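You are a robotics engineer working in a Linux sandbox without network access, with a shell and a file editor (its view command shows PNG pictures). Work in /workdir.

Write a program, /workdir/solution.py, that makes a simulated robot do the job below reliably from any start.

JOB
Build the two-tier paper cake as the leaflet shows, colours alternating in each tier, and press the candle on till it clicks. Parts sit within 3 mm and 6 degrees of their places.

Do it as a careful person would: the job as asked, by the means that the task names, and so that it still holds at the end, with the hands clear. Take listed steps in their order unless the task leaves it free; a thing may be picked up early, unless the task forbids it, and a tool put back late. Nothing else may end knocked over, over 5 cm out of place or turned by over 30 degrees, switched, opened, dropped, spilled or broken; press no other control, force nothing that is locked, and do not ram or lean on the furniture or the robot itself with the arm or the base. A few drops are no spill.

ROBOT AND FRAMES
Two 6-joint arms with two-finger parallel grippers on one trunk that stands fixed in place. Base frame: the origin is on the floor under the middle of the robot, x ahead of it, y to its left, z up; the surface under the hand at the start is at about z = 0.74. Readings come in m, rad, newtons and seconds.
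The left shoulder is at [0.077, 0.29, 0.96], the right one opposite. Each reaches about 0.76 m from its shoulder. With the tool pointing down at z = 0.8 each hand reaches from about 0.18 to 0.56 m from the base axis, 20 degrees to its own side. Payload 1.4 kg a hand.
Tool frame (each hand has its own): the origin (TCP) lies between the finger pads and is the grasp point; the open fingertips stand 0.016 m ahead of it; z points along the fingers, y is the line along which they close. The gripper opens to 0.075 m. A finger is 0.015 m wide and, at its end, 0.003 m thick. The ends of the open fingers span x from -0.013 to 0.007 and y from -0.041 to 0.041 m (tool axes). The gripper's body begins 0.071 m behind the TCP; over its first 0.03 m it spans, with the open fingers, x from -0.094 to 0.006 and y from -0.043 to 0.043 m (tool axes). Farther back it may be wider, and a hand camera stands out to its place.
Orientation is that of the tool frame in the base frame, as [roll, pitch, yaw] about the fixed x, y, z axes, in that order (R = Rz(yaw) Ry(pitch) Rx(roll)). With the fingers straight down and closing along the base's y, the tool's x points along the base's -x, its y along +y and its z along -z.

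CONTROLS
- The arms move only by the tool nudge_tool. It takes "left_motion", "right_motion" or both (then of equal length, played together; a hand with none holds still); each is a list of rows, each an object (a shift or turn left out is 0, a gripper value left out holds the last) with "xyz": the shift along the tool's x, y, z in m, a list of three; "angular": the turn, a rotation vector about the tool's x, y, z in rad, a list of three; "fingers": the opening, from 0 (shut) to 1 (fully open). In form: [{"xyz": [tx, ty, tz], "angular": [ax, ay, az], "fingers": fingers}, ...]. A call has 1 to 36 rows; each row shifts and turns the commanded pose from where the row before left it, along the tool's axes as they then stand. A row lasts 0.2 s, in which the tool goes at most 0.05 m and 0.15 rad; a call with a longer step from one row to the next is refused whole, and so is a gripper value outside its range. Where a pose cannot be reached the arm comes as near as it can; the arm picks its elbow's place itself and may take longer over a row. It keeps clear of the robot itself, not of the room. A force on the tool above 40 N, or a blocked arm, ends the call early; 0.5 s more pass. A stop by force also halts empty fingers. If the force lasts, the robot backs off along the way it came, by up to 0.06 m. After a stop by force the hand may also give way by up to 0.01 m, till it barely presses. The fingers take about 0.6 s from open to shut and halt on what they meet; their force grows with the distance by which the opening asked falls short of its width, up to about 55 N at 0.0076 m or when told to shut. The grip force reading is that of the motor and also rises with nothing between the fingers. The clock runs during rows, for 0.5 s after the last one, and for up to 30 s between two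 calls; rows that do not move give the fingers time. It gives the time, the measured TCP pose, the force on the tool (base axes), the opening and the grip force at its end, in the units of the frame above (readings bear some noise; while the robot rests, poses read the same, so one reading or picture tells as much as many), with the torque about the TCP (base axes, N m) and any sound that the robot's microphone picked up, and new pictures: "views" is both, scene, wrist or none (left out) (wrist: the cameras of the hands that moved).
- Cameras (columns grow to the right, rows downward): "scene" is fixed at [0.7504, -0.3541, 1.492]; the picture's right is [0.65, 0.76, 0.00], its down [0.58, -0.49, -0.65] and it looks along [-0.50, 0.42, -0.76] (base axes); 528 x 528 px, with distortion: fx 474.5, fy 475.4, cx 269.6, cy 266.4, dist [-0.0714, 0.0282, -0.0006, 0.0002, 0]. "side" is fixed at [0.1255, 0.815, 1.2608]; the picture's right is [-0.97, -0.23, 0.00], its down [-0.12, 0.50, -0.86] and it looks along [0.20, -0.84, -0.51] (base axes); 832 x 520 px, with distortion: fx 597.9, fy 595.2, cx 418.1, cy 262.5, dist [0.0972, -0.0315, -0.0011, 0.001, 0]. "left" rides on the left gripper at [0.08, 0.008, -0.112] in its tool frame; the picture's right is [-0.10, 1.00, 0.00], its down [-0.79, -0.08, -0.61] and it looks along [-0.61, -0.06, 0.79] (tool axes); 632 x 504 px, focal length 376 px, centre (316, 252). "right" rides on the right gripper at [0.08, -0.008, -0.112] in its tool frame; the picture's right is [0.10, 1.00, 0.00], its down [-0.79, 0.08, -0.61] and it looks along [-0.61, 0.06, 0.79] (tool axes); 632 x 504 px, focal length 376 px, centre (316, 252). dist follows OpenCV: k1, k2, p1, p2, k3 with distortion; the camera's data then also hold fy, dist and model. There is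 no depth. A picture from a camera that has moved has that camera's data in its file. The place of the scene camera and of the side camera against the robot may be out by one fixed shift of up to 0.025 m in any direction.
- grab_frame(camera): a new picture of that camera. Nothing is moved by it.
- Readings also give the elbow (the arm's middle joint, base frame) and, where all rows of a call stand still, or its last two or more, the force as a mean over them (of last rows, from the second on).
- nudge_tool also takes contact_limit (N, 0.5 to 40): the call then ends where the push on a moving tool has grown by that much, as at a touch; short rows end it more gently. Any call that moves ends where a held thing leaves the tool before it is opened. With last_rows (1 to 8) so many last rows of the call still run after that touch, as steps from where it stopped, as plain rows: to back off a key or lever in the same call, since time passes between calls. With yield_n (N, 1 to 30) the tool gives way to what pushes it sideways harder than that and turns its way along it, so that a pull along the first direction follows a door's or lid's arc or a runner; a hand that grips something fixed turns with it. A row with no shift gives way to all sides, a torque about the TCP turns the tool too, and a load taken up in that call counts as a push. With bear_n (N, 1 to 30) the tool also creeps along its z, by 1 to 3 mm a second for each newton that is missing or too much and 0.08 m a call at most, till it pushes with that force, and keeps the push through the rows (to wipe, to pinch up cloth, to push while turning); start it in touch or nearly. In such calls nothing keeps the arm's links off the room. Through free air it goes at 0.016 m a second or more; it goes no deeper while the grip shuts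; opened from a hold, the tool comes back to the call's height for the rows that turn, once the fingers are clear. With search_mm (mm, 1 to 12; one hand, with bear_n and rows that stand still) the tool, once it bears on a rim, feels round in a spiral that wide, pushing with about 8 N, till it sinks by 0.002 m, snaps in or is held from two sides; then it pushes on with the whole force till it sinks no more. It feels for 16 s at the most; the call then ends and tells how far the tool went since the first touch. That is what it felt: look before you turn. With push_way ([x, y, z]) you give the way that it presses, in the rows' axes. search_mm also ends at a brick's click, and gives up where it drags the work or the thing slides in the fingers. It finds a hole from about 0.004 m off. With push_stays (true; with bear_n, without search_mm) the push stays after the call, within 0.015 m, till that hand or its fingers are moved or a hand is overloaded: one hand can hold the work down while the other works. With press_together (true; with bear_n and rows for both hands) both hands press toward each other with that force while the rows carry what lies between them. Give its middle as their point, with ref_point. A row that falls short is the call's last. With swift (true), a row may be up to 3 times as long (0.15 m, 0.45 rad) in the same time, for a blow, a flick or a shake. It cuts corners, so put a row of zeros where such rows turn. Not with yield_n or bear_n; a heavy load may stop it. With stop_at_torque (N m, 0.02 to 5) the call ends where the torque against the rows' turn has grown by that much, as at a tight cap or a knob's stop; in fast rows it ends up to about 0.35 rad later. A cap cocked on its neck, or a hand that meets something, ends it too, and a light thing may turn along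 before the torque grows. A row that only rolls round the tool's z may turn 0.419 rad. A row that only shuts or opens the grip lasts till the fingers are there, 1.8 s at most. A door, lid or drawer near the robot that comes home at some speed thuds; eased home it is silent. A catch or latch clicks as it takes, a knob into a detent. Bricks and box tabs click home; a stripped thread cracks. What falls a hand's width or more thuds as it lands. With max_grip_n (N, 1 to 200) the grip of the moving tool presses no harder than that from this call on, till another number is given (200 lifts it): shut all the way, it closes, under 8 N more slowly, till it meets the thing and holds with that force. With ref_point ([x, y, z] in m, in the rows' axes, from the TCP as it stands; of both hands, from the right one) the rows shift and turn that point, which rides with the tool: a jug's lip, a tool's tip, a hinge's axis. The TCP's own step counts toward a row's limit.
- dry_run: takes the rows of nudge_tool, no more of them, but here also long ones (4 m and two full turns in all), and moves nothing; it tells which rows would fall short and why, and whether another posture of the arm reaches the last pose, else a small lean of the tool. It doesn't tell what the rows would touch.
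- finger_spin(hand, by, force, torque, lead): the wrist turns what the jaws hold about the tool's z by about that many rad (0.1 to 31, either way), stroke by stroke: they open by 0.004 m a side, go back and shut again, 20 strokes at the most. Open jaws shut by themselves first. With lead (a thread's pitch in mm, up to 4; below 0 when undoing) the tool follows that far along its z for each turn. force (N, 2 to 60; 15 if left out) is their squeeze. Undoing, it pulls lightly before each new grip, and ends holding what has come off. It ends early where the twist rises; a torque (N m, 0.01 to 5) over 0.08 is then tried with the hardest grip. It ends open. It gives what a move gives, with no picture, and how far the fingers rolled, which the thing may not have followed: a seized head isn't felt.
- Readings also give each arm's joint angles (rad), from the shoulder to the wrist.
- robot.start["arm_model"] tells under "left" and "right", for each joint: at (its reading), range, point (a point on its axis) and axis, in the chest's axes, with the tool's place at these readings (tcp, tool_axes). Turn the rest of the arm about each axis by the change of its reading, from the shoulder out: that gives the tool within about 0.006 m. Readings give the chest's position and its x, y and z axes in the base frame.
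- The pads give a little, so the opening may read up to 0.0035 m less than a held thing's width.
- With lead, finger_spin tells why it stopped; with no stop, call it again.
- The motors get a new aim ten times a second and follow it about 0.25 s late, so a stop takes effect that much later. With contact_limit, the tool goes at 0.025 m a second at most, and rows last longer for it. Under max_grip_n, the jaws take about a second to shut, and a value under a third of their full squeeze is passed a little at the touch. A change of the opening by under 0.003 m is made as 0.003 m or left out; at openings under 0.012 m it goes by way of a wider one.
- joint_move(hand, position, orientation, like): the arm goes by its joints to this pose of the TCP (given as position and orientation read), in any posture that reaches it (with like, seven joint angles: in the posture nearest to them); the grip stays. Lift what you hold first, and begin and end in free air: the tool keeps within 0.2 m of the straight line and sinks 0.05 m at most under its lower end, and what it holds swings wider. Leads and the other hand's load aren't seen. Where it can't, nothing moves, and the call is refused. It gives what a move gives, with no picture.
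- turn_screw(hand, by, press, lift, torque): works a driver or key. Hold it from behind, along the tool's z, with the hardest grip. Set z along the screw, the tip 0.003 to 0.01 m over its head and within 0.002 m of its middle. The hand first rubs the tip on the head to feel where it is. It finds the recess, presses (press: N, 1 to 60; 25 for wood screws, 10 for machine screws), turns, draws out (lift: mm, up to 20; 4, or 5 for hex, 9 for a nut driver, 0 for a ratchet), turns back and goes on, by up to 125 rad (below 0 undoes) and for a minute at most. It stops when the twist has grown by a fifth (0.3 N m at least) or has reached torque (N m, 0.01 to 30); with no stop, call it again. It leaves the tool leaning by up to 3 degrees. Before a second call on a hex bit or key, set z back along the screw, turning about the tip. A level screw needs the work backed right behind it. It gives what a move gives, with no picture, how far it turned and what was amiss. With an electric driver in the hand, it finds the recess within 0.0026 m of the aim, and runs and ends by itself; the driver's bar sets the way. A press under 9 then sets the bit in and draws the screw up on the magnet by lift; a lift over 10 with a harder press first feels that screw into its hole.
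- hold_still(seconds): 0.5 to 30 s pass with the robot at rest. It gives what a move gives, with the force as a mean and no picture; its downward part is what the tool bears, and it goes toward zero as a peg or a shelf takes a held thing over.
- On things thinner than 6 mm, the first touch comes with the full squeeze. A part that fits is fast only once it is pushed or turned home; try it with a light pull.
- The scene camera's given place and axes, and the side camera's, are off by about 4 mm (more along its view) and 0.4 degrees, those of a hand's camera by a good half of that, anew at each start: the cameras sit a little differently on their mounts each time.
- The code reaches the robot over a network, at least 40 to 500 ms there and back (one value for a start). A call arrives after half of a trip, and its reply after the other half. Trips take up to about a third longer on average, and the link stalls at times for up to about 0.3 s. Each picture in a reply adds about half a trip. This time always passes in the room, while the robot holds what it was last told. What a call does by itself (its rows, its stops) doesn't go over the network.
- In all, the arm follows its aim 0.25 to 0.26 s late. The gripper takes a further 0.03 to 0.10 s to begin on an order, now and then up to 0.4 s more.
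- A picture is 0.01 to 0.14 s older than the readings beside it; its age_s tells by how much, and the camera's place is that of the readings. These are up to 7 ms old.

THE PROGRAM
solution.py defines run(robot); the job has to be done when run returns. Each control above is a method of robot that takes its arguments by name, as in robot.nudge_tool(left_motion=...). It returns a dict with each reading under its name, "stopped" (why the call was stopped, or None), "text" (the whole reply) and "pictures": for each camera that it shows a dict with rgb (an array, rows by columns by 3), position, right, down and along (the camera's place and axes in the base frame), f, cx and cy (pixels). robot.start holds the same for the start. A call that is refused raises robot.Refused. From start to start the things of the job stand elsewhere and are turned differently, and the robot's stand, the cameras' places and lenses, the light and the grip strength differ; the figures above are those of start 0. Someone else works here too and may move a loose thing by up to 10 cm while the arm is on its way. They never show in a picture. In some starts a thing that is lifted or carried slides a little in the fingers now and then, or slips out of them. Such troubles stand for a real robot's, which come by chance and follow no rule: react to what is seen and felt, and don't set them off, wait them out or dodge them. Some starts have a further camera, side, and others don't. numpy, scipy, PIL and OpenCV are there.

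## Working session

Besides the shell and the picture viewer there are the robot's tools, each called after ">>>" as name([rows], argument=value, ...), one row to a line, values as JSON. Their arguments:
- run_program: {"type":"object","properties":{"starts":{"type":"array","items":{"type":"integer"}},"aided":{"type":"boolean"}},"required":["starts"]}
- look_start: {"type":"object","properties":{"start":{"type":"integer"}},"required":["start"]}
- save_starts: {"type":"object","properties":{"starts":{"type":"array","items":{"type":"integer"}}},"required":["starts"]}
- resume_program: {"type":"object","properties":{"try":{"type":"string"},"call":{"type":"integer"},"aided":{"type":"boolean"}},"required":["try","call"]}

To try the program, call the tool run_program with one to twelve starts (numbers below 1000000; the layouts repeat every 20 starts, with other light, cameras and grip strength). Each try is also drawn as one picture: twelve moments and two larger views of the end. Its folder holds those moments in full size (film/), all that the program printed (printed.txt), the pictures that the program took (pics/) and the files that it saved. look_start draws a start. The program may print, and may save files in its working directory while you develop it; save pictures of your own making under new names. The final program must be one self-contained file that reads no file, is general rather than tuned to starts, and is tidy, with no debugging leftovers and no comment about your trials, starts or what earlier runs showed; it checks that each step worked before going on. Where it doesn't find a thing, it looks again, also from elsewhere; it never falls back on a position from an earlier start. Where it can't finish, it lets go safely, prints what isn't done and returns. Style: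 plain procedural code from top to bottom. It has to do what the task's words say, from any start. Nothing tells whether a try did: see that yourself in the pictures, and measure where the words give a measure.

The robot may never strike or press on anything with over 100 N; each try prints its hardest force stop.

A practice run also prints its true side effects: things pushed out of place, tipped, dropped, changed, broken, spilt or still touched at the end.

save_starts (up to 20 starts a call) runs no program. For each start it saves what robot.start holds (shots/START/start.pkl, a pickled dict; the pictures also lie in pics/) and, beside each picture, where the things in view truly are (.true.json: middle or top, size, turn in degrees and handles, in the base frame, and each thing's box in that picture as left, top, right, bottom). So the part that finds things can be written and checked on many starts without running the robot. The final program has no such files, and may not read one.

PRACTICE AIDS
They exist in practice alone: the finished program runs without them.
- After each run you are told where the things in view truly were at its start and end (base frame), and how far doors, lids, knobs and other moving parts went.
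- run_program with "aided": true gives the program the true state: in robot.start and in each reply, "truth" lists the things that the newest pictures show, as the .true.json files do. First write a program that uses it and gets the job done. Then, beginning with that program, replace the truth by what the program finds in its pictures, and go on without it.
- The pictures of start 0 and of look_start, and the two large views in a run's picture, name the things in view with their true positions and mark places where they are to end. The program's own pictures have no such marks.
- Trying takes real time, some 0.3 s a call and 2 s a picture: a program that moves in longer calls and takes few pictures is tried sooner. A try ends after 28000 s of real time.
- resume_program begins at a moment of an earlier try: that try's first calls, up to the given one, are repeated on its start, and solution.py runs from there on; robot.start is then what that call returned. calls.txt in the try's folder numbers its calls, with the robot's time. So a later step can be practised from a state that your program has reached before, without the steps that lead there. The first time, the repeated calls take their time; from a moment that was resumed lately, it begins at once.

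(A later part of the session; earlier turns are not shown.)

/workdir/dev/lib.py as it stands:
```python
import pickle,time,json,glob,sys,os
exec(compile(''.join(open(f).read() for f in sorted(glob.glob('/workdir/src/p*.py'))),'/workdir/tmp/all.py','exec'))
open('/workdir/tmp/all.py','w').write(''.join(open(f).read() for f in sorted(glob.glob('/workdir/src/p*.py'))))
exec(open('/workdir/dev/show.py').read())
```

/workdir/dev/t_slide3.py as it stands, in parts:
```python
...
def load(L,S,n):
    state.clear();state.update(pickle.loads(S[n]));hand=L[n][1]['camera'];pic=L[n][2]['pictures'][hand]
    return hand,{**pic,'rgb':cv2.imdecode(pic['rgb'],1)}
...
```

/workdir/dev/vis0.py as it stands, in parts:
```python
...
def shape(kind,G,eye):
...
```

```bash
cd /workdir && grep -c leant runs/01[4-9]*/trace.txt | grep -v ":0"; grep -h '!!' runs/01[4-8]*/trace.txt | sed 's/^.*!! //; s/[0-9.]\+/N/g' | cut -c1-150 | sort | uniq -c | sort -rn | head; head -12 runs/019_start105/trace.txt | cut -c1-200; grep -n "travel right" runs/018_start105/trace.txt | head -12 | cut -c1-200; python3 - <<'EOF'
import pickle
L=pickle.load(open('/workdir/runs/019_start105/log.pkl','rb'))
print(L[2][2]['text'][:1200])
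L=pickle.load(open('/workdir/runs/018_start105/log.pkl','rb'))
print(L[47][2]['text'][:1200])
EOF
```

```text
runs/018_start105/trace.txt:295
runs/019_start105/trace.txt:177
    294 nudge_tool None ['the right forearm leant on something, up to N N']
     19 nudge_tool None ['heard: snap']
      5 nudge_tool stopped in row N (left hand): the held thing left the tool; the commanded pose is now the measured one ['stopped in row N (left hand): the 
      5 nudge_tool None ['stops so far: N']
      1 nudge_tool stopped in row N (right hand): the arm was blocked; the commanded pose is now the measured one ['stops so far: N', 'stopped in row N (right
      1 nudge_tool None ['the right forearm leant on something, up to N N', 'heard: snap']
      1 joint_move None ['stops so far: N']
   2   95.8 !! nudge_tool None ['the right forearm leant on something, up to 14 N']
   2  100.5 travel left [304. 347. 853.] [-2.5  0.4 -1.2 -0.1  0.2  0.4] q [-0.15  0.27  2.05  0.87  1.57 -0.04]
   3  100.5 look left 0:0.84 1:0.80 2:0.83 4:0.78 5:0.79 6:0.78 8:0.81 
   4  100.5 !! nudge_tool None ['the right forearm leant on something, up to 14 N']
   4  103.6 glide z820 [ 0.3  0.3 -0.3 -0.1  0.1  0.2] F [-0.6, -0.2, -0.4] gap 34.1
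   5  103.6 look left 0:0.82 1:0.80 2:0.81 4:0.74 5:0.78 6:0.76 
   6  103.6 !! nudge_tool None ['the right forearm leant on something, up to 14 N']
   6  106.0 glide z803 [ 1.1  0.2  0.6  0.  -0.1  0.1] F [-0.7, 0.3, -0.1] gap 34.1
   7  106.0 look left 0:0.80 1:0.76 2:0.78 4:0.61 5:0.75 6:0.72 
   7  106.0 settle True 0 [ 0.9  0.2  0.6  0.1 -0.1  0.2]
   8  106.0 !! nudge_tool None ['the right forearm leant on something, up to 14 N']
   9  109.3 look left 0:0.81 1:0.81 2:0.82 4:0.69 6:0.75 held [70.5  0.2 58.5] [   0.4 -179.9   -0.3]
5:   6   11.7 travel right [ 250. -440.  960.] [14.6 14.3  2.8 -0.7 -1.2  4.1] q [-0.48  0.02  1.86  1.24  1.57 -0.52]
7:   8   18.6 travel right [321. 108. 924.] [-1.7 -0.5 -0.8 -0.1  0.8 -0.2] q [0.97 0.78 0.95 1.12 1.56 0.01]
9:  11   23.3 travel right [269. 166. 914.] [-0.5 -1.1 -2.  -0.1  0.6  0.3] q [1.16 0.91 0.76 1.25 1.88 0.96]
12:  14   31.4 travel right [ 250. -440.  960.] [13.2 13.3  2.1 -0.2 -1.5  3.5] q [-0.47  0.04  1.85  1.23  1.58 -0.49]
31:  29   64.3 travel right [ 311. -148.  964.] [-1.4 -2.2 -0.8 -0.3  0.2 -0.1] q [0.47 0.36 1.49 1.41 1.56 0.2 ]
33:  31   68.6 travel right [ 409. -155.  956.] [-0.6  0.1  2.8  0.2 -0.4 -0.1] q [0.36 0.48 1.31 1.26 1.59 0.21]
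35:  33   73.0 travel right [ 499. -132.  940.] [-0.4 -0.  -0.3  0.2  0.1 -0.1] q [0.34 0.69 1.05 1.12 1.62 0.21]
38:  36   80.0 travel right [ 250. -440.  960.] [13.1 13.1  1.1 -0.1 -0.8  4.6] q [-0.49 -0.    1.9   1.24  1.58 -0.5 ]
393: 269  525.8 travel right [ 471. -140.  852.] [-2.2 -5.  -5.2 -0.7  0.7 -0.6] q [ 0.32  0.41  1.93  0.25  1.49 -0.09]
402: 279  545.9 travel right [371. 177. 925.] [ 1.  -0.  -1.5 -0.4  0.3 -0.1] q [0.96 0.91 0.77 0.89 1.53 0.  ]
419: 314  608.2 travel right [ 250. -440.  960.] [14.9  9.4  5.5 -1.4 -1.4  3.7] q [-0.48 -0.    1.89  1.24  1.6  -0.48]
time_s: 100.5
left_position: [0.3113, 0.3398, 0.8532]
left_orientation: [-3.141, -0.05, -3.037]
left_wrist_force: [-1.0, 0.2, -0.8]
left_moment: [0.0, 0.0, -0.02]
left_finger_gap: 0.0341
left_grasp_force: 0.0
left_joint angles: [-0.148, 0.272, 0.0, 2.051, 0.869, 1.573, -0.044]
left_elbow: [0.1501, 0.3129, 1.2141]
right_position: [0.2551, -0.4293, 0.9607]
right_orientation: [-3.129, -0.004, -3.128]
right_wrist_force: [3.5, 5.5, 0.1]
right_moment: [0.01, -0.04, 0.04]
right_finger_gap: 0.075
right_grasp_force: 0.0
right_joint angles: [-0.485, -0.002, 0.0, 1.906, 1.234, 1.583, -0.499]
right_elbow: [0.0769, -0.3091, 1.2238]
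left joints allow a turn about the tool's z of: [2.094, -2.094]
the right forearm leant on something, up to 14 N
chest position: [0.0002, 0.0004, 0.9598]
chest axes: [[1.0, 0.0, -0.0003], [0.0, 1.0, -0.0005], [0.0003, 0.0005, 1.0]]
time_s: 104.3
left_position: [0.3142, 0.3397, 0.8531]
left_orientation: [3.109, -0.038, -2.26]
left_wrist_force: [-1.2, 1.2, -0.7]
left_moment: [-0.01, -0.02, -0.04]
left_finger_gap: 0.0341
left_grasp_force: 0.0
left_joint angles: [-0.253, 0.248, 0.0, 2.08, 0.866, 1.574, 0.628]
left_elbow: [0.142, 0.3211, 1.216]
right_position: [0.2551, -0.4291, 0.9605]
right_orientation: [-3.129, -0.004, -3.129]
right_wrist_force: [3.1, 4.9, 0.9]
right_moment: [0.01, -0.02, 0.03]
right_finger_gap: 0.075
right_grasp_force: 0.1
right_joint angles: [-0.485, -0.002, 0.0, 1.906, 1.234, 1.583, -0.499]
right_elbow: [0.077, -0.3091, 1.224]
left joints allow a turn about the tool's z of: [2.793, -1.396]
the right forearm leant on something, up to 14 N
chest position: [0.0002, 0.0004, 0.9598]
chest axes: [[1.0, 0.0, -0.0003], [0.0, 1.0, -0.0005], [0.0003, 0.0005, 1.0]]
```

```bash
cd /workdir && python3 - <<'EOF'
import cv2,glob,numpy as np,pickle
f=sorted(glob.glob('runs/018_start105/film/*'));print(f[:14])
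ims=[cv2.imread(x) for x in glob.glob('shots/5/pics/*scene.png')+glob.glob('shots/5/pics/*side.png')+f[2:3]]
print([i.shape for i in ims])
cv2.imwrite('tmp/m.png',np.hstack([cv2.resize(i,(int(i.shape[1]*600/i.shape[0]),600)) for i in ims]))
import json
for s in range(20):
    st=pickle.load(open(f'shots/{s}/start.pkl','rb'));print(s,{k:np.round(p['position'],2).tolist() for k,p in st['pictures'].items() if k in('scene','side')})
EOF
```

```text
['runs/018_start105/film/00_0s.png', 'runs/018_start105/film/01_37s.png', 'runs/018_start105/film/02_80s.png', 'runs/018_start105/film/03_123s.png', 'runs/018_start105/film/04_179s.png', 'runs/018_start105/film/05_250s.png', 'runs/018_start105/film/06_313s.png', 'runs/018_start105/film/07_432s.png', 'runs/018_start105/film/08_600s.png', 'runs/018_start105/film/09_753s.png', 'runs/018_start105/film/10_884s.png', 'runs/018_start105/film/11_1000s.png']
[(528, 528, 3), (520, 832, 3), (400, 640, 3)]
0 {'scene': [0.75, -0.35, 1.49], 'side': [0.13, 0.82, 1.26]}
1 {'scene': [0.82, 0.52, 1.63], 'side': [-0.12, 0.81, 1.06]}
2 {'scene': [0.74, 0.69, 1.42], 'side': [0.07, 1.16, 1.22]}
3 {'scene': [0.68, -0.33, 1.56], 'side': [-0.1, 0.8, 1.13]}
4 {'scene': [0.75, 0.67, 1.36], 'side': [0.12, 0.87, 1.23]}
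5 {'scene': [-0.23, 1.0, 1.56], 'side': [0.27, 0.97, 1.12]}
6 {'scene': [0.04, 0.02, 1.47], 'side': [0.6, 0.88, 1.27]}
7 {'scene': [0.66, 0.63, 1.59], 'side': [0.2, 0.91, 1.09]}
8 {'scene': [0.25, 0.82, 1.4], 'side': [0.09, -0.04, 1.74]}
9 {'scene': [0.73, 0.62, 1.35], 'side': [0.22, 0.77, 1.06]}
10 {'scene': [0.81, 0.34, 1.59], 'side': [0.33, 0.91, 1.08]}
11 {'scene': [0.72, 0.44, 1.53], 'side': [0.04, -0.12, 1.71]}
12 {'scene': [0.65, 0.57, 1.61], 'side': [0.21, 0.88, 1.25]}
13 {'scene': [0.43, 0.77, 1.53], 'side': [0.21, 2.09, 1.64]}
14 {'scene': [0.51, 0.78, 1.36], 'side': [-0.07, 0.72, 1.09]}
15 {'scene': [0.21, 0.77, 1.34], 'side': [-0.28, 1.43, 1.34]}
16 {'scene': [0.69, 0.7, 1.41], 'side': [0.15, 0.87, 1.25]}
17 {'scene': [0.77, -0.29, 1.59], 'side': [0.06, 0.88, 1.22]}
18 {'scene': [0.81, 0.47, 1.54], 'side': [-0.0, 0.83, 1.08]}
19 {'scene': [0.3, 0.62, 1.63], 'side': [0.11, 1.23, 1.15]}
```

View /workdir/tmp/m.png

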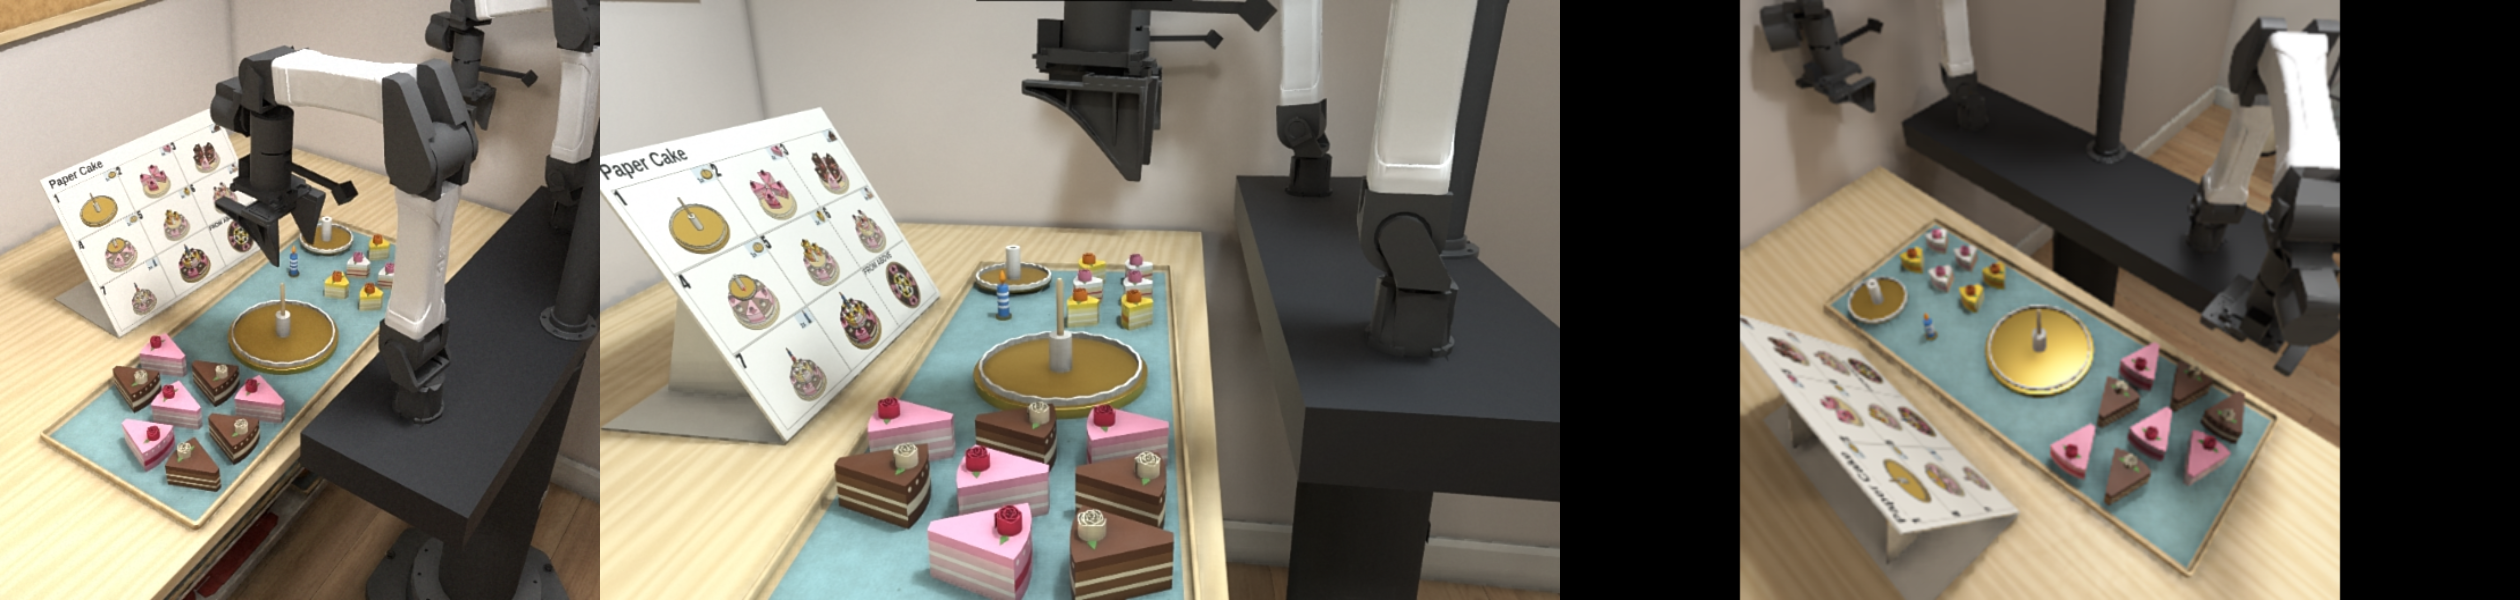

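```bash
cd /workdir && (OMP_NUM_THREADS=1 python3 dev/t_slide.py 018_start10 > tmp/o1.txt 2>&1 &  OMP_NUM_THREADS=1 python3 dev/t_slide.py 018_start11 017 > tmp/o2.txt 2>&1; wait); cut -c1-240 tmp/o1.txt tmp/o2.txt | head -40
```

```text
018_start100 brown [255 x0.2 z0.2 s-2.8 t-0.3 m0.54] [260 x0.0 z-0.2 s1.4 t0.3 m0.71] net 0.9 1.7
018_start104 brown [256 x0.8 z-0.8 s-1.0 t0.0 m0.69] [263 x0.0 z1.3 s-8.6 t0.7 m0.75] net 5.6 9.4
018_start105 white [463 x0.0 z0.1 s3.4 t3.4 m0.75] net 1.8 5.1
018_start106 brown [222 x0.0 z0.5 s-3.8 t0.7 m0.79] [225 x0.0 z2.6 s-8.9 t0.7 m0.80] net 6.7 12.6
018_start106 brown [247 x0.0 z-0.3 s2.1 t0.0 m0.67] [251 x0.0 z0.5 s-3.1 t0.0 m0.70] net 1.0 1.2
018_start106 white [406 x-0.2 z0.1 s3.8 t0.0 m0.81] [410 x0.4 z0.0 s-2.8 t0.0 m0.78] net 0.6 1.5
018_start106 white [432 x0.0 z-10.4 s8.3 t1.0 m0.76] [437 x-0.8 z2.2 s-11.0 t-3.4 m0.57] net 9.6 4.3
018_start107 brown [211 x0.0 z0.9 s-7.2 t-0.7 m0.73] net 4.1 7.1
018_start107 white [374 x0.0 z0.1 s0.0 t0.0 m0.65] [386 x0.0 z1.5 s-7.6 t0.3 m0.60] net 3.7 7.4
018_start109 brown [236 x-1.0 z1.7 s-1.4 t0.0 m0.76] net 2.2 1.4
018_start109 white [430 x0.0 z0.6 s-7.6 t-1.0 m0.68] net 3.4 7.3
404 0.49065196382673265 nonzero 0.12052117263843648
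017_start0 brown [221 x0.0 z0.8 s-6.9 t1.0 m0.73] [223 x0.2 z-1.1 s2.4 t-1.7 m0.76] net 3.4 4.5
017_start0 brown [246 x0.0 z-0.2 s1.0 t0.0 m0.71] [251 x0.0 z1.0 s-6.5 t0.7 m0.76] net 3.0 5.5
017_start12 brown [219 x0.0 z1.2 s-10.7 t-0.7 m0.79] [223 x0.0 z2.7 s-10.7 t-0.3 m0.78] net 10.6 21.3
017_start12 brown [246 x0.8 z-0.5 s-4.1 t-1.4 m0.72] net 3.5 4.3
017_start12 white [436 x1.2 z-0.5 s-1.7 t0.3 m0.68] net 1.9 1.2
017_start12 white [459 x0.0 z1.1 s-3.4 t0.3 m0.64] [468 x0.0 z0.8 s-2.4 t-0.7 m0.71] net 2.8 5.8
017_start14 brown [223 x0.0 z0.8 s-3.8 t-0.3 m0.74] net 1.9 3.8
017_start14 white [430 x0.0 z0.6 s-2.1 t0.0 m0.65] [434 x0.0 z1.4 s-4.1 t0.0 m0.72] net 3.1 6.3
017_start16 white [374 x0.0 z0.9 s-7.6 t1.7 m0.55] [380 x0.0 z0.2 s0.0 t-1.4 m0.61] net 3.6 7.3
017_start16 white [405 x0.0 z0.6 s-4.8 t-1.0 m0.75] [407 x0.0 z-0.8 s5.8 t1.0 m0.78] net 0.4 1.4
017_start16 white [432 x-0.4 z0.2 s4.5 t0.0 m0.82] net 2.7 4.8
017_start8 white [417 x0.0 z0.6 s-2.8 t0.3 m0.61] [421 x0.2 z-0.2 s-2.1 t0.0 m0.67] net 2.2 4.9
018_start115 brown [236 x0.2 z0.5 s-0.7 t-2.8 m0.65] [242 x0.0 z4.6 s-15.5 t-1.4 m0.71] net 10.4 16.5
018_start115 white [394 x0.0 z0.8 s-7.2 t2.4 m0.61] net 3.5 7.3
018_start117 white [476 x0.0 z1.4 s-8.6 t0.3 m0.56] net 3.9 8.2
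018_start118 white [498 x0.0 z0.1 s5.2 t2.4 m0.74] net 2.4 6.1
595 0.4953874586638655 nonzero 0.11037527593818984
```

```bash
cd /workdir; wc -l src/p*.py; cat src/p1*.py src/p2*.py
```

```text
   79 src/p1_geometry.py
  179 src/p2_models.py
  124 src/p3_arms.py
  537 src/p4_vision.py
  196 src/p5_motion.py
  138 src/p6_plan.py
  408 src/p7_job.py
 1661 total
"""Build the two-tier paper cake and press the candle on.

The hand cameras fit outline models of the parts. One Kalman filter holds the poses of the
parts together with the errors of both arms, so every picture also calibrates the arm.
Lengths are in millimetres and angles in radians.
"""
import cv2
import numpy as np
from numpy.linalg import inv, norm
from scipy.optimize import linear_sum_assignment
from scipy.spatial.transform import Rotation

HANDS = ("left", "right")
UP = np.array([0.0, 0.0, 1.0])
NONE = np.zeros(3)
DEGREE = np.pi / 180
TRAY_HEIGHT = 745.0

state = {}


# ---------------------------------------------------------------- frames

def rotation(vector):
    return cv2.Rodrigues(np.array(vector, float))[0]


def rotation_vector(matrix):
    return Rotation.from_matrix(matrix[:3, :3]).as_rotvec()


def frame(place=NONE, turn=NONE):
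    pose = np.eye(4)
    pose[:3, :3] = rotation(turn) if np.ndim(turn) == 1 else turn
    pose[:3, 3] = place
    return pose


def shifted(pose, shift):
    return frame(shift) @ pose


def carried(pose, points):
    return np.asarray(points) @ pose[:3, :3].T + pose[:3, 3]


def skew(v):
    return np.array([[0, -v[2], v[1]], [v[2], 0, -v[0]], [-v[1], v[0], 0]])


def adjoint(pose):
    """Map a small shift and turn in the axes of pose to a twist about the base origin."""
    matrix = np.zeros((6, 6))
    matrix[:3, :3] = matrix[3:, 3:] = pose[:3, :3]
    matrix[:3, 3:] = skew(pose[:3, 3]) @ pose[:3, :3]
    return matrix


def angle_about(axis, a, b):
    return np.arctan2(axis @ skew(a) @ b, a @ b - (a @ axis) * (b @ axis))


def wrapped(angle):
    return (angle + np.pi) % (2 * np.pi) - np.pi


def heading(pose):
    return np.arctan2(pose[1, 0], pose[0, 0])


def tilt(pose):
    return np.arccos(np.clip(pose[2, 2], -1, 1))


def between(a, b, share):
    turn = rotation_vector(a[:3, :3].T @ b[:3, :3])
    return frame(a[:3, 3] + share * (b[:3, 3] - a[:3, 3]), a[:3, :3] @ rotation(share * turn))


# ---------------------------------------------------------------- models of the parts

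# log(R/G), log(B/G) and log(G) against the tray's teal, then the spread of each
COLOURS = {
    "any": (0.00, 0.00, 0.00, 9.0, 9.0, 9.0),
    "teal": (0.00, 0.00, -0.10, 0.06, 0.06, 0.6),
    "gold": (0.45, -0.77, -0.35, 0.10, 0.14, 0.8),
    "paper": (0.23, -0.05, 0.05, 0.09, 0.11, 0.6),
    "tube": (0.23, -0.08, -0.30, 0.10, 0.14, 0.7),
    "wood": (0.40, -0.35, -0.40, 0.13, 0.18, 0.8),
    "blue": (-0.25, 0.37, -0.65, 0.16, 0.11, 0.8),
    "wax": (-0.03, 0.22, -0.45, 0.22, 0.13, 0.8),
    "flame": (0.70, -1.10, -0.45, 0.14, 0.30, 0.8),
    "finger": (0.22, -0.05, -1.60, 0.16, 0.16, 0.6),
    "pink": (0.61, 0.13, -0.25, 0.12, 0.07, 0.7),
    "pink rose": (1.30, 0.28, -1.60, 0.30, 0.16, 0.8),
    "brown": (0.55, -0.20, -0.95, 0.09, 0.08, 0.6),
    "brown rose": (0.30, -0.18, -0.40, 0.10, 0.09, 0.7),
    "yellow": (0.37, -0.90, -0.05, 0.08, 0.16, 0.65),
    "yellow rose": (0.85, -0.69, -0.90, 0.18, 0.20, 0.7),
    "white": (0.24, -0.03, 0.05, 0.07, 0.06, 0.6),
    "white rose": (0.76, 0.20, -0.90, 0.18, 0.10, 0.7),
}
COLOUR_TABLE = np.array(list(COLOURS.values()), np.float32)
COLOUR = {name: index for index, name in enumerate(COLOURS)}


def line(a, b, count, inward, facing, colour):
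    """Outline samples: point, tangent, way into the coloured face, face normal, colour."""
    a, b = np.array(a, float), np.array(b, float)
    return [np.r_[a + (i + 0.5) / count * (b - a), (b - a) / norm(b - a), inward, facing, COLOUR[colour]]
            for i in range(count)]


def spokes(count, half=np.pi):
    angles = ((np.arange(count) + 0.5) / count * 2 - 1) * half
    return np.c_[np.cos(angles), np.sin(angles), np.zeros(count)]


def circle(radius, z, count, inward, facing, colour, x=0.0, half=np.pi):
    """As line; inward is (radial, upward) and facing is radial."""
    return [np.r_[radius * out + (x, 0, z), skew(UP) @ out, inward[0] * out + inward[1] * UP,
                  facing * out, COLOUR[colour]] for out in spokes(count, half)]


def patch(radii, z, count, colour, x=0.0, half=np.pi, sign=1):
    """Samples of a level face: point and colour; a negative colour must be absent there."""
    return [np.r_[radius * out + (x, 0, z), sign * COLOUR[colour]]
            for radius in radii for out in spokes(count, half)]


def prism(corners, low, high):
    """A convex solid as planes: outward normal and offset."""
    corners = np.array(corners, float)[:, :2]
    sides = np.roll(corners, -1, 0) - corners
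    normals = np.c_[sides[:, 1], -sides[:, 0]] / norm(sides, axis=1)[:, None]
    walls = np.c_[normals, np.zeros(len(corners)), (normals * corners).sum(1)]
    return np.vstack([walls, (0, 0, 1, high), (0, 0, -1, -low)])


def cylinder(radius, low, high, x=0.0, count=12):
    return prism(radius * spokes(count) + (x, 0, 0), low, high)


def wedge_model(colour, tip, corner, radius, height, rose_x):
    rose, rose_top = colour + " rose", height + 13.7
    bend = ((radius - corner[0]) ** 2 + corner[1] ** 2) / (2 * (radius - corner[0]))
    half, count = np.arcsin(corner[1] / bend), round(radius / 4.3)
    edges = circle(bend, height, count, (-1, 0), 0, colour, radius - bend, half)
    edges += line((tip[0], -tip[1], height), (*tip, height), 3, (1, 0, 0), NONE, colour)
    edges += circle(9.3, height, 16, (0, 1), 1, rose, rose_x)
    faces = patch([3], rose_top, 4, rose, rose_x) + patch([6.5], rose_top, 8, rose, rose_x)
    faces += patch([radius + 5], height, 5, colour, half=0.35, sign=-1)
    for side in (-1, 1):
        a, b = np.array([tip[0], side * tip[1], 0]), np.array([corner[0], side * corner[1], 0])
        out = side * skew(UP) @ (b - a) / norm(b - a)
        top = height * UP
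        edges += line(a + top, b + top, count, -out, NONE, colour) + line(a, b, count, UP, out, "any")
        for foot in (a, b):
            edges += line(foot, foot + top, 6, (0.6 * radius, 0, 0) - foot, NONE, "any")
        for share in np.linspace(0.1, 0.92, 8):
            point = a + share * (b - a) + top
            faces += [np.r_[point - 3.5 * out, COLOUR[colour]], np.r_[point + 4 * out, -COLOUR[colour]]]
    outline = np.vstack([(*tip, 0), (tip[0], -tip[1], 0),
                         bend * spokes(5, half * 1.25) + (radius - bend, 0, 0)])
    return {"edges": np.array(edges), "faces": np.array(faces), "round": False,
            "posts": [(rose_x, 9.3, height + 2, rose_top - 2, 3, rose)],
            "solids": [prism(outline, 0, height), cylinder(9, height, rose_top, rose_x)],
            "bulk": np.array([(rose_x, 9, rose_top), (0.67 * radius, 1.15 * corner[1], height - 4),
                              (0.33 * radius, 18, height - 4)]),
            "middle": np.array([(tip[0] + radius) / 2, 0, height / 2]), "size": radius * 0.53,
            "grip": np.array([rose_x, 0, height + 2.5]), "width": 18.0, "height": height,
            "aside": 2 + radius / 10, "rise": 60.0}


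def plate_model(radius, floor, rim, hub, hub_top):
    inner, outer, rim_top = rim
    count = round(radius * 1.25)
    edges = circle(radius, 0, count, (0, 1), 1, "any")
    edges += circle(outer, rim_top, count, (-1, 0), 0, "paper") + circle(inner, rim_top, count, (1, 0), 0, "paper")
    edges += circle(inner, floor, count, (-1, 0), -1, "gold")
    edges += circle(hub, hub_top, 20, (-1, 0), 0, "paper") + circle(hub, floor, 20, (1, 0), 1, "gold")
    faces = patch([inner * 0.6, inner - 7], floor, 20, "gold") + patch([hub - 3.5], hub_top, 6, "paper")
    faces += patch([radius + 8], 0, 20, "gold", sign=-1)
    return {"edges": np.array(edges), "faces": np.array(faces), "round": True,
            "posts": [(0, hub, floor, hub_top, 10, "tube")],
            "solids": [cylinder(hub, floor, hub_top), cylinder(radius - 0.5, 0, floor - 0.5, count=24)],
            "bulk": np.array([(0, radius, rim_top), (0, hub, hub_top)]),
            "middle": np.array([0, 0, floor]), "size": radius, "floor": floor, "rim": rim_top, "hub": hub_top}


def drum_model():
    model = plate_model(96.6, 12.1, (86.7, 90.4, 18.9), 12.5, 52.3)
    model["posts"] += [(0, 4, 52.3, 103, 12, "wood"), (0, 4, 104, 113, 6, "wood")]
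    model["solids"].append(cylinder(4, 52.3, 118))
    return {**model, "bulk": np.vstack([model["bulk"], (0, 4, 118)])}


def board_model():
    model = plate_model(56.2, 3.0, (52.4, 55.8, 8.9), 10.55, 50.6)
    model["edges"] = np.vstack([model["edges"], circle(4.4, 50.6, 12, (1, 0), 0, "paper")])
    return {**model, "grip": np.array([0, 0, 32.0]), "width": 21.1, "aside": 0.0, "rise": 78.0, "hover": 14.0}


def candle_model():
    edges = circle(11, 0, 20, (0, 1), 1, "any") + circle(11, 3.85, 20, (-1, 0), -1, "gold")
    edges += circle(7.4, 3.85, 16, (0, 1), 1, "blue") + circle(7.4, 45.1, 16, (-1, 0), 0, "blue")
    edges += circle(7.5, 15, 14, (0, -1), 1, "blue") + circle(7.5, 37.5, 14, (0, 1), 1, "blue")
    faces = sum((patch([4], z, 4, "wax") for z in (10, 18, 26, 34)), []) + patch([4], 41, 6, "blue")
    faces += patch([1], 58, 3, "flame") + patch([14], 4, 8, "blue", sign=-1)
    return {"edges": np.array(edges), "faces": np.array(faces), "round": True,
            "posts": [(0, 7.4, 3.85, 45.1, 16, "wax"), (0, 4.1, 53, 58, 3, "flame")],
            "solids": [cylinder(7.4, 3.85, 45.1), cylinder(4, 45.1, 67), cylinder(11, 0, 3.85)],
            "bulk": np.array([(0, 11, 67)]),
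            "middle": np.array([0, 0, 25.0]), "size": 14.0, "grip": np.array([0, 0, 7.0]), "width": 14.8,
            "aside": 0.0, "rise": 42.0, "hover": 28.0}


def finger_model(side):
    inward = np.array([0, -side, 0])
    edges = line((6.8, side * 2.7, 15.8), (6.8, side * 7.5, -11.2), 12, inward, NONE, "finger")
    edges += line((6.8, side * 7.5, -11.2), (6.8, side * 19, -38.7), 11, inward, NONE, "finger")
    edges += line((6.8, 0, 15.8), (6.8, side * 2.7, 15.8), 2, -UP, NONE, "finger")
    edges += line((6.8, 0, 15.8), (-5.8, 0, 15.8), 5, -inward, NONE, "finger")
    edges += line((-5.8, 0, 15.8), (-40.1, side * 1.5, -24.2), 16, -inward, NONE, "finger")
    return {"edges": np.array(edges), "posts": [], "middle": NONE}


def gripper_solids(gap):
    """The fingers and the body of the gripper, in the tool frame."""
    solids = [np.array([(1, 0, 0, 7), (-1, 0, 0, 94), (0, 1, 0, 48), (0, -1, 0, 48), (0, 0, 1, -58), (0, 0, -1, 200)])]
    for side in (-1, 1):
        for thick, slope, low, high in ((5.6, 0.18, -11.5, 16), (2.8, 0.42, -60, -11.5)):
            planes = np.array([(1, 0, 0, 7), (-1, 0, 0.95, 22), (0, 0, 1, high), (0, 0, -1, -low),
                               (0, -side, 0, -gap / 2), (0, side, slope, gap / 2 + thick)])
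            solids.append(planes / norm(planes[:, :3], axis=1)[:, None])
    return solids


def gripper_points(gap):
    """Points all over the fingers, the gripper's body and the camera, in the tool frame."""
    points = [(x, y, z) for x in np.linspace(-94, 7, 11) for y in np.linspace(-48, 48, 11) for z in (-71, -105)]
    points += [(x, y, z) for x in np.linspace(15, 110, 10) for y in np.linspace(-32, 32, 7)
               for z in (-112 + 0.7 * max(min(x, 95) - 70, 0), -135)]
    for z in np.linspace(16, -68, 11):
        thick = max(5.6 - 0.18 * z, 2.8 - 0.42 * z)
        points += [(x, side * (gap / 2 + y), z) for x in np.linspace(0.95 * z - 22, 7, int(3 + (16 - z) / 9))
                   for y in (0, thick / 2, thick) for side in (-1, 1)]
    return np.array(points)


MODELS = {"drum": drum_model(), "board": board_model(), "candle": candle_model(),
          "finger+": finger_model(1), "finger-": finger_model(-1)}
LARGE, SMALL = ("pink", "brown"), ("yellow", "white")
MODELS.update({name: wedge_model(name, (12.2, 5.07), (78.55, 32.59), 85, 39.7, 68.9) for name in LARGE})
MODELS.update({name: wedge_model(name, (11.6, 6.06), (45.27, 25.47), 52, 31.7, 36.3) for name in SMALL})
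KIT = ["drum"] + 4 * ["pink"] + 4 * ["brown"] + ["board"] + 3 * ["yellow"] + 3 * ["white"] + ["candle"]
```

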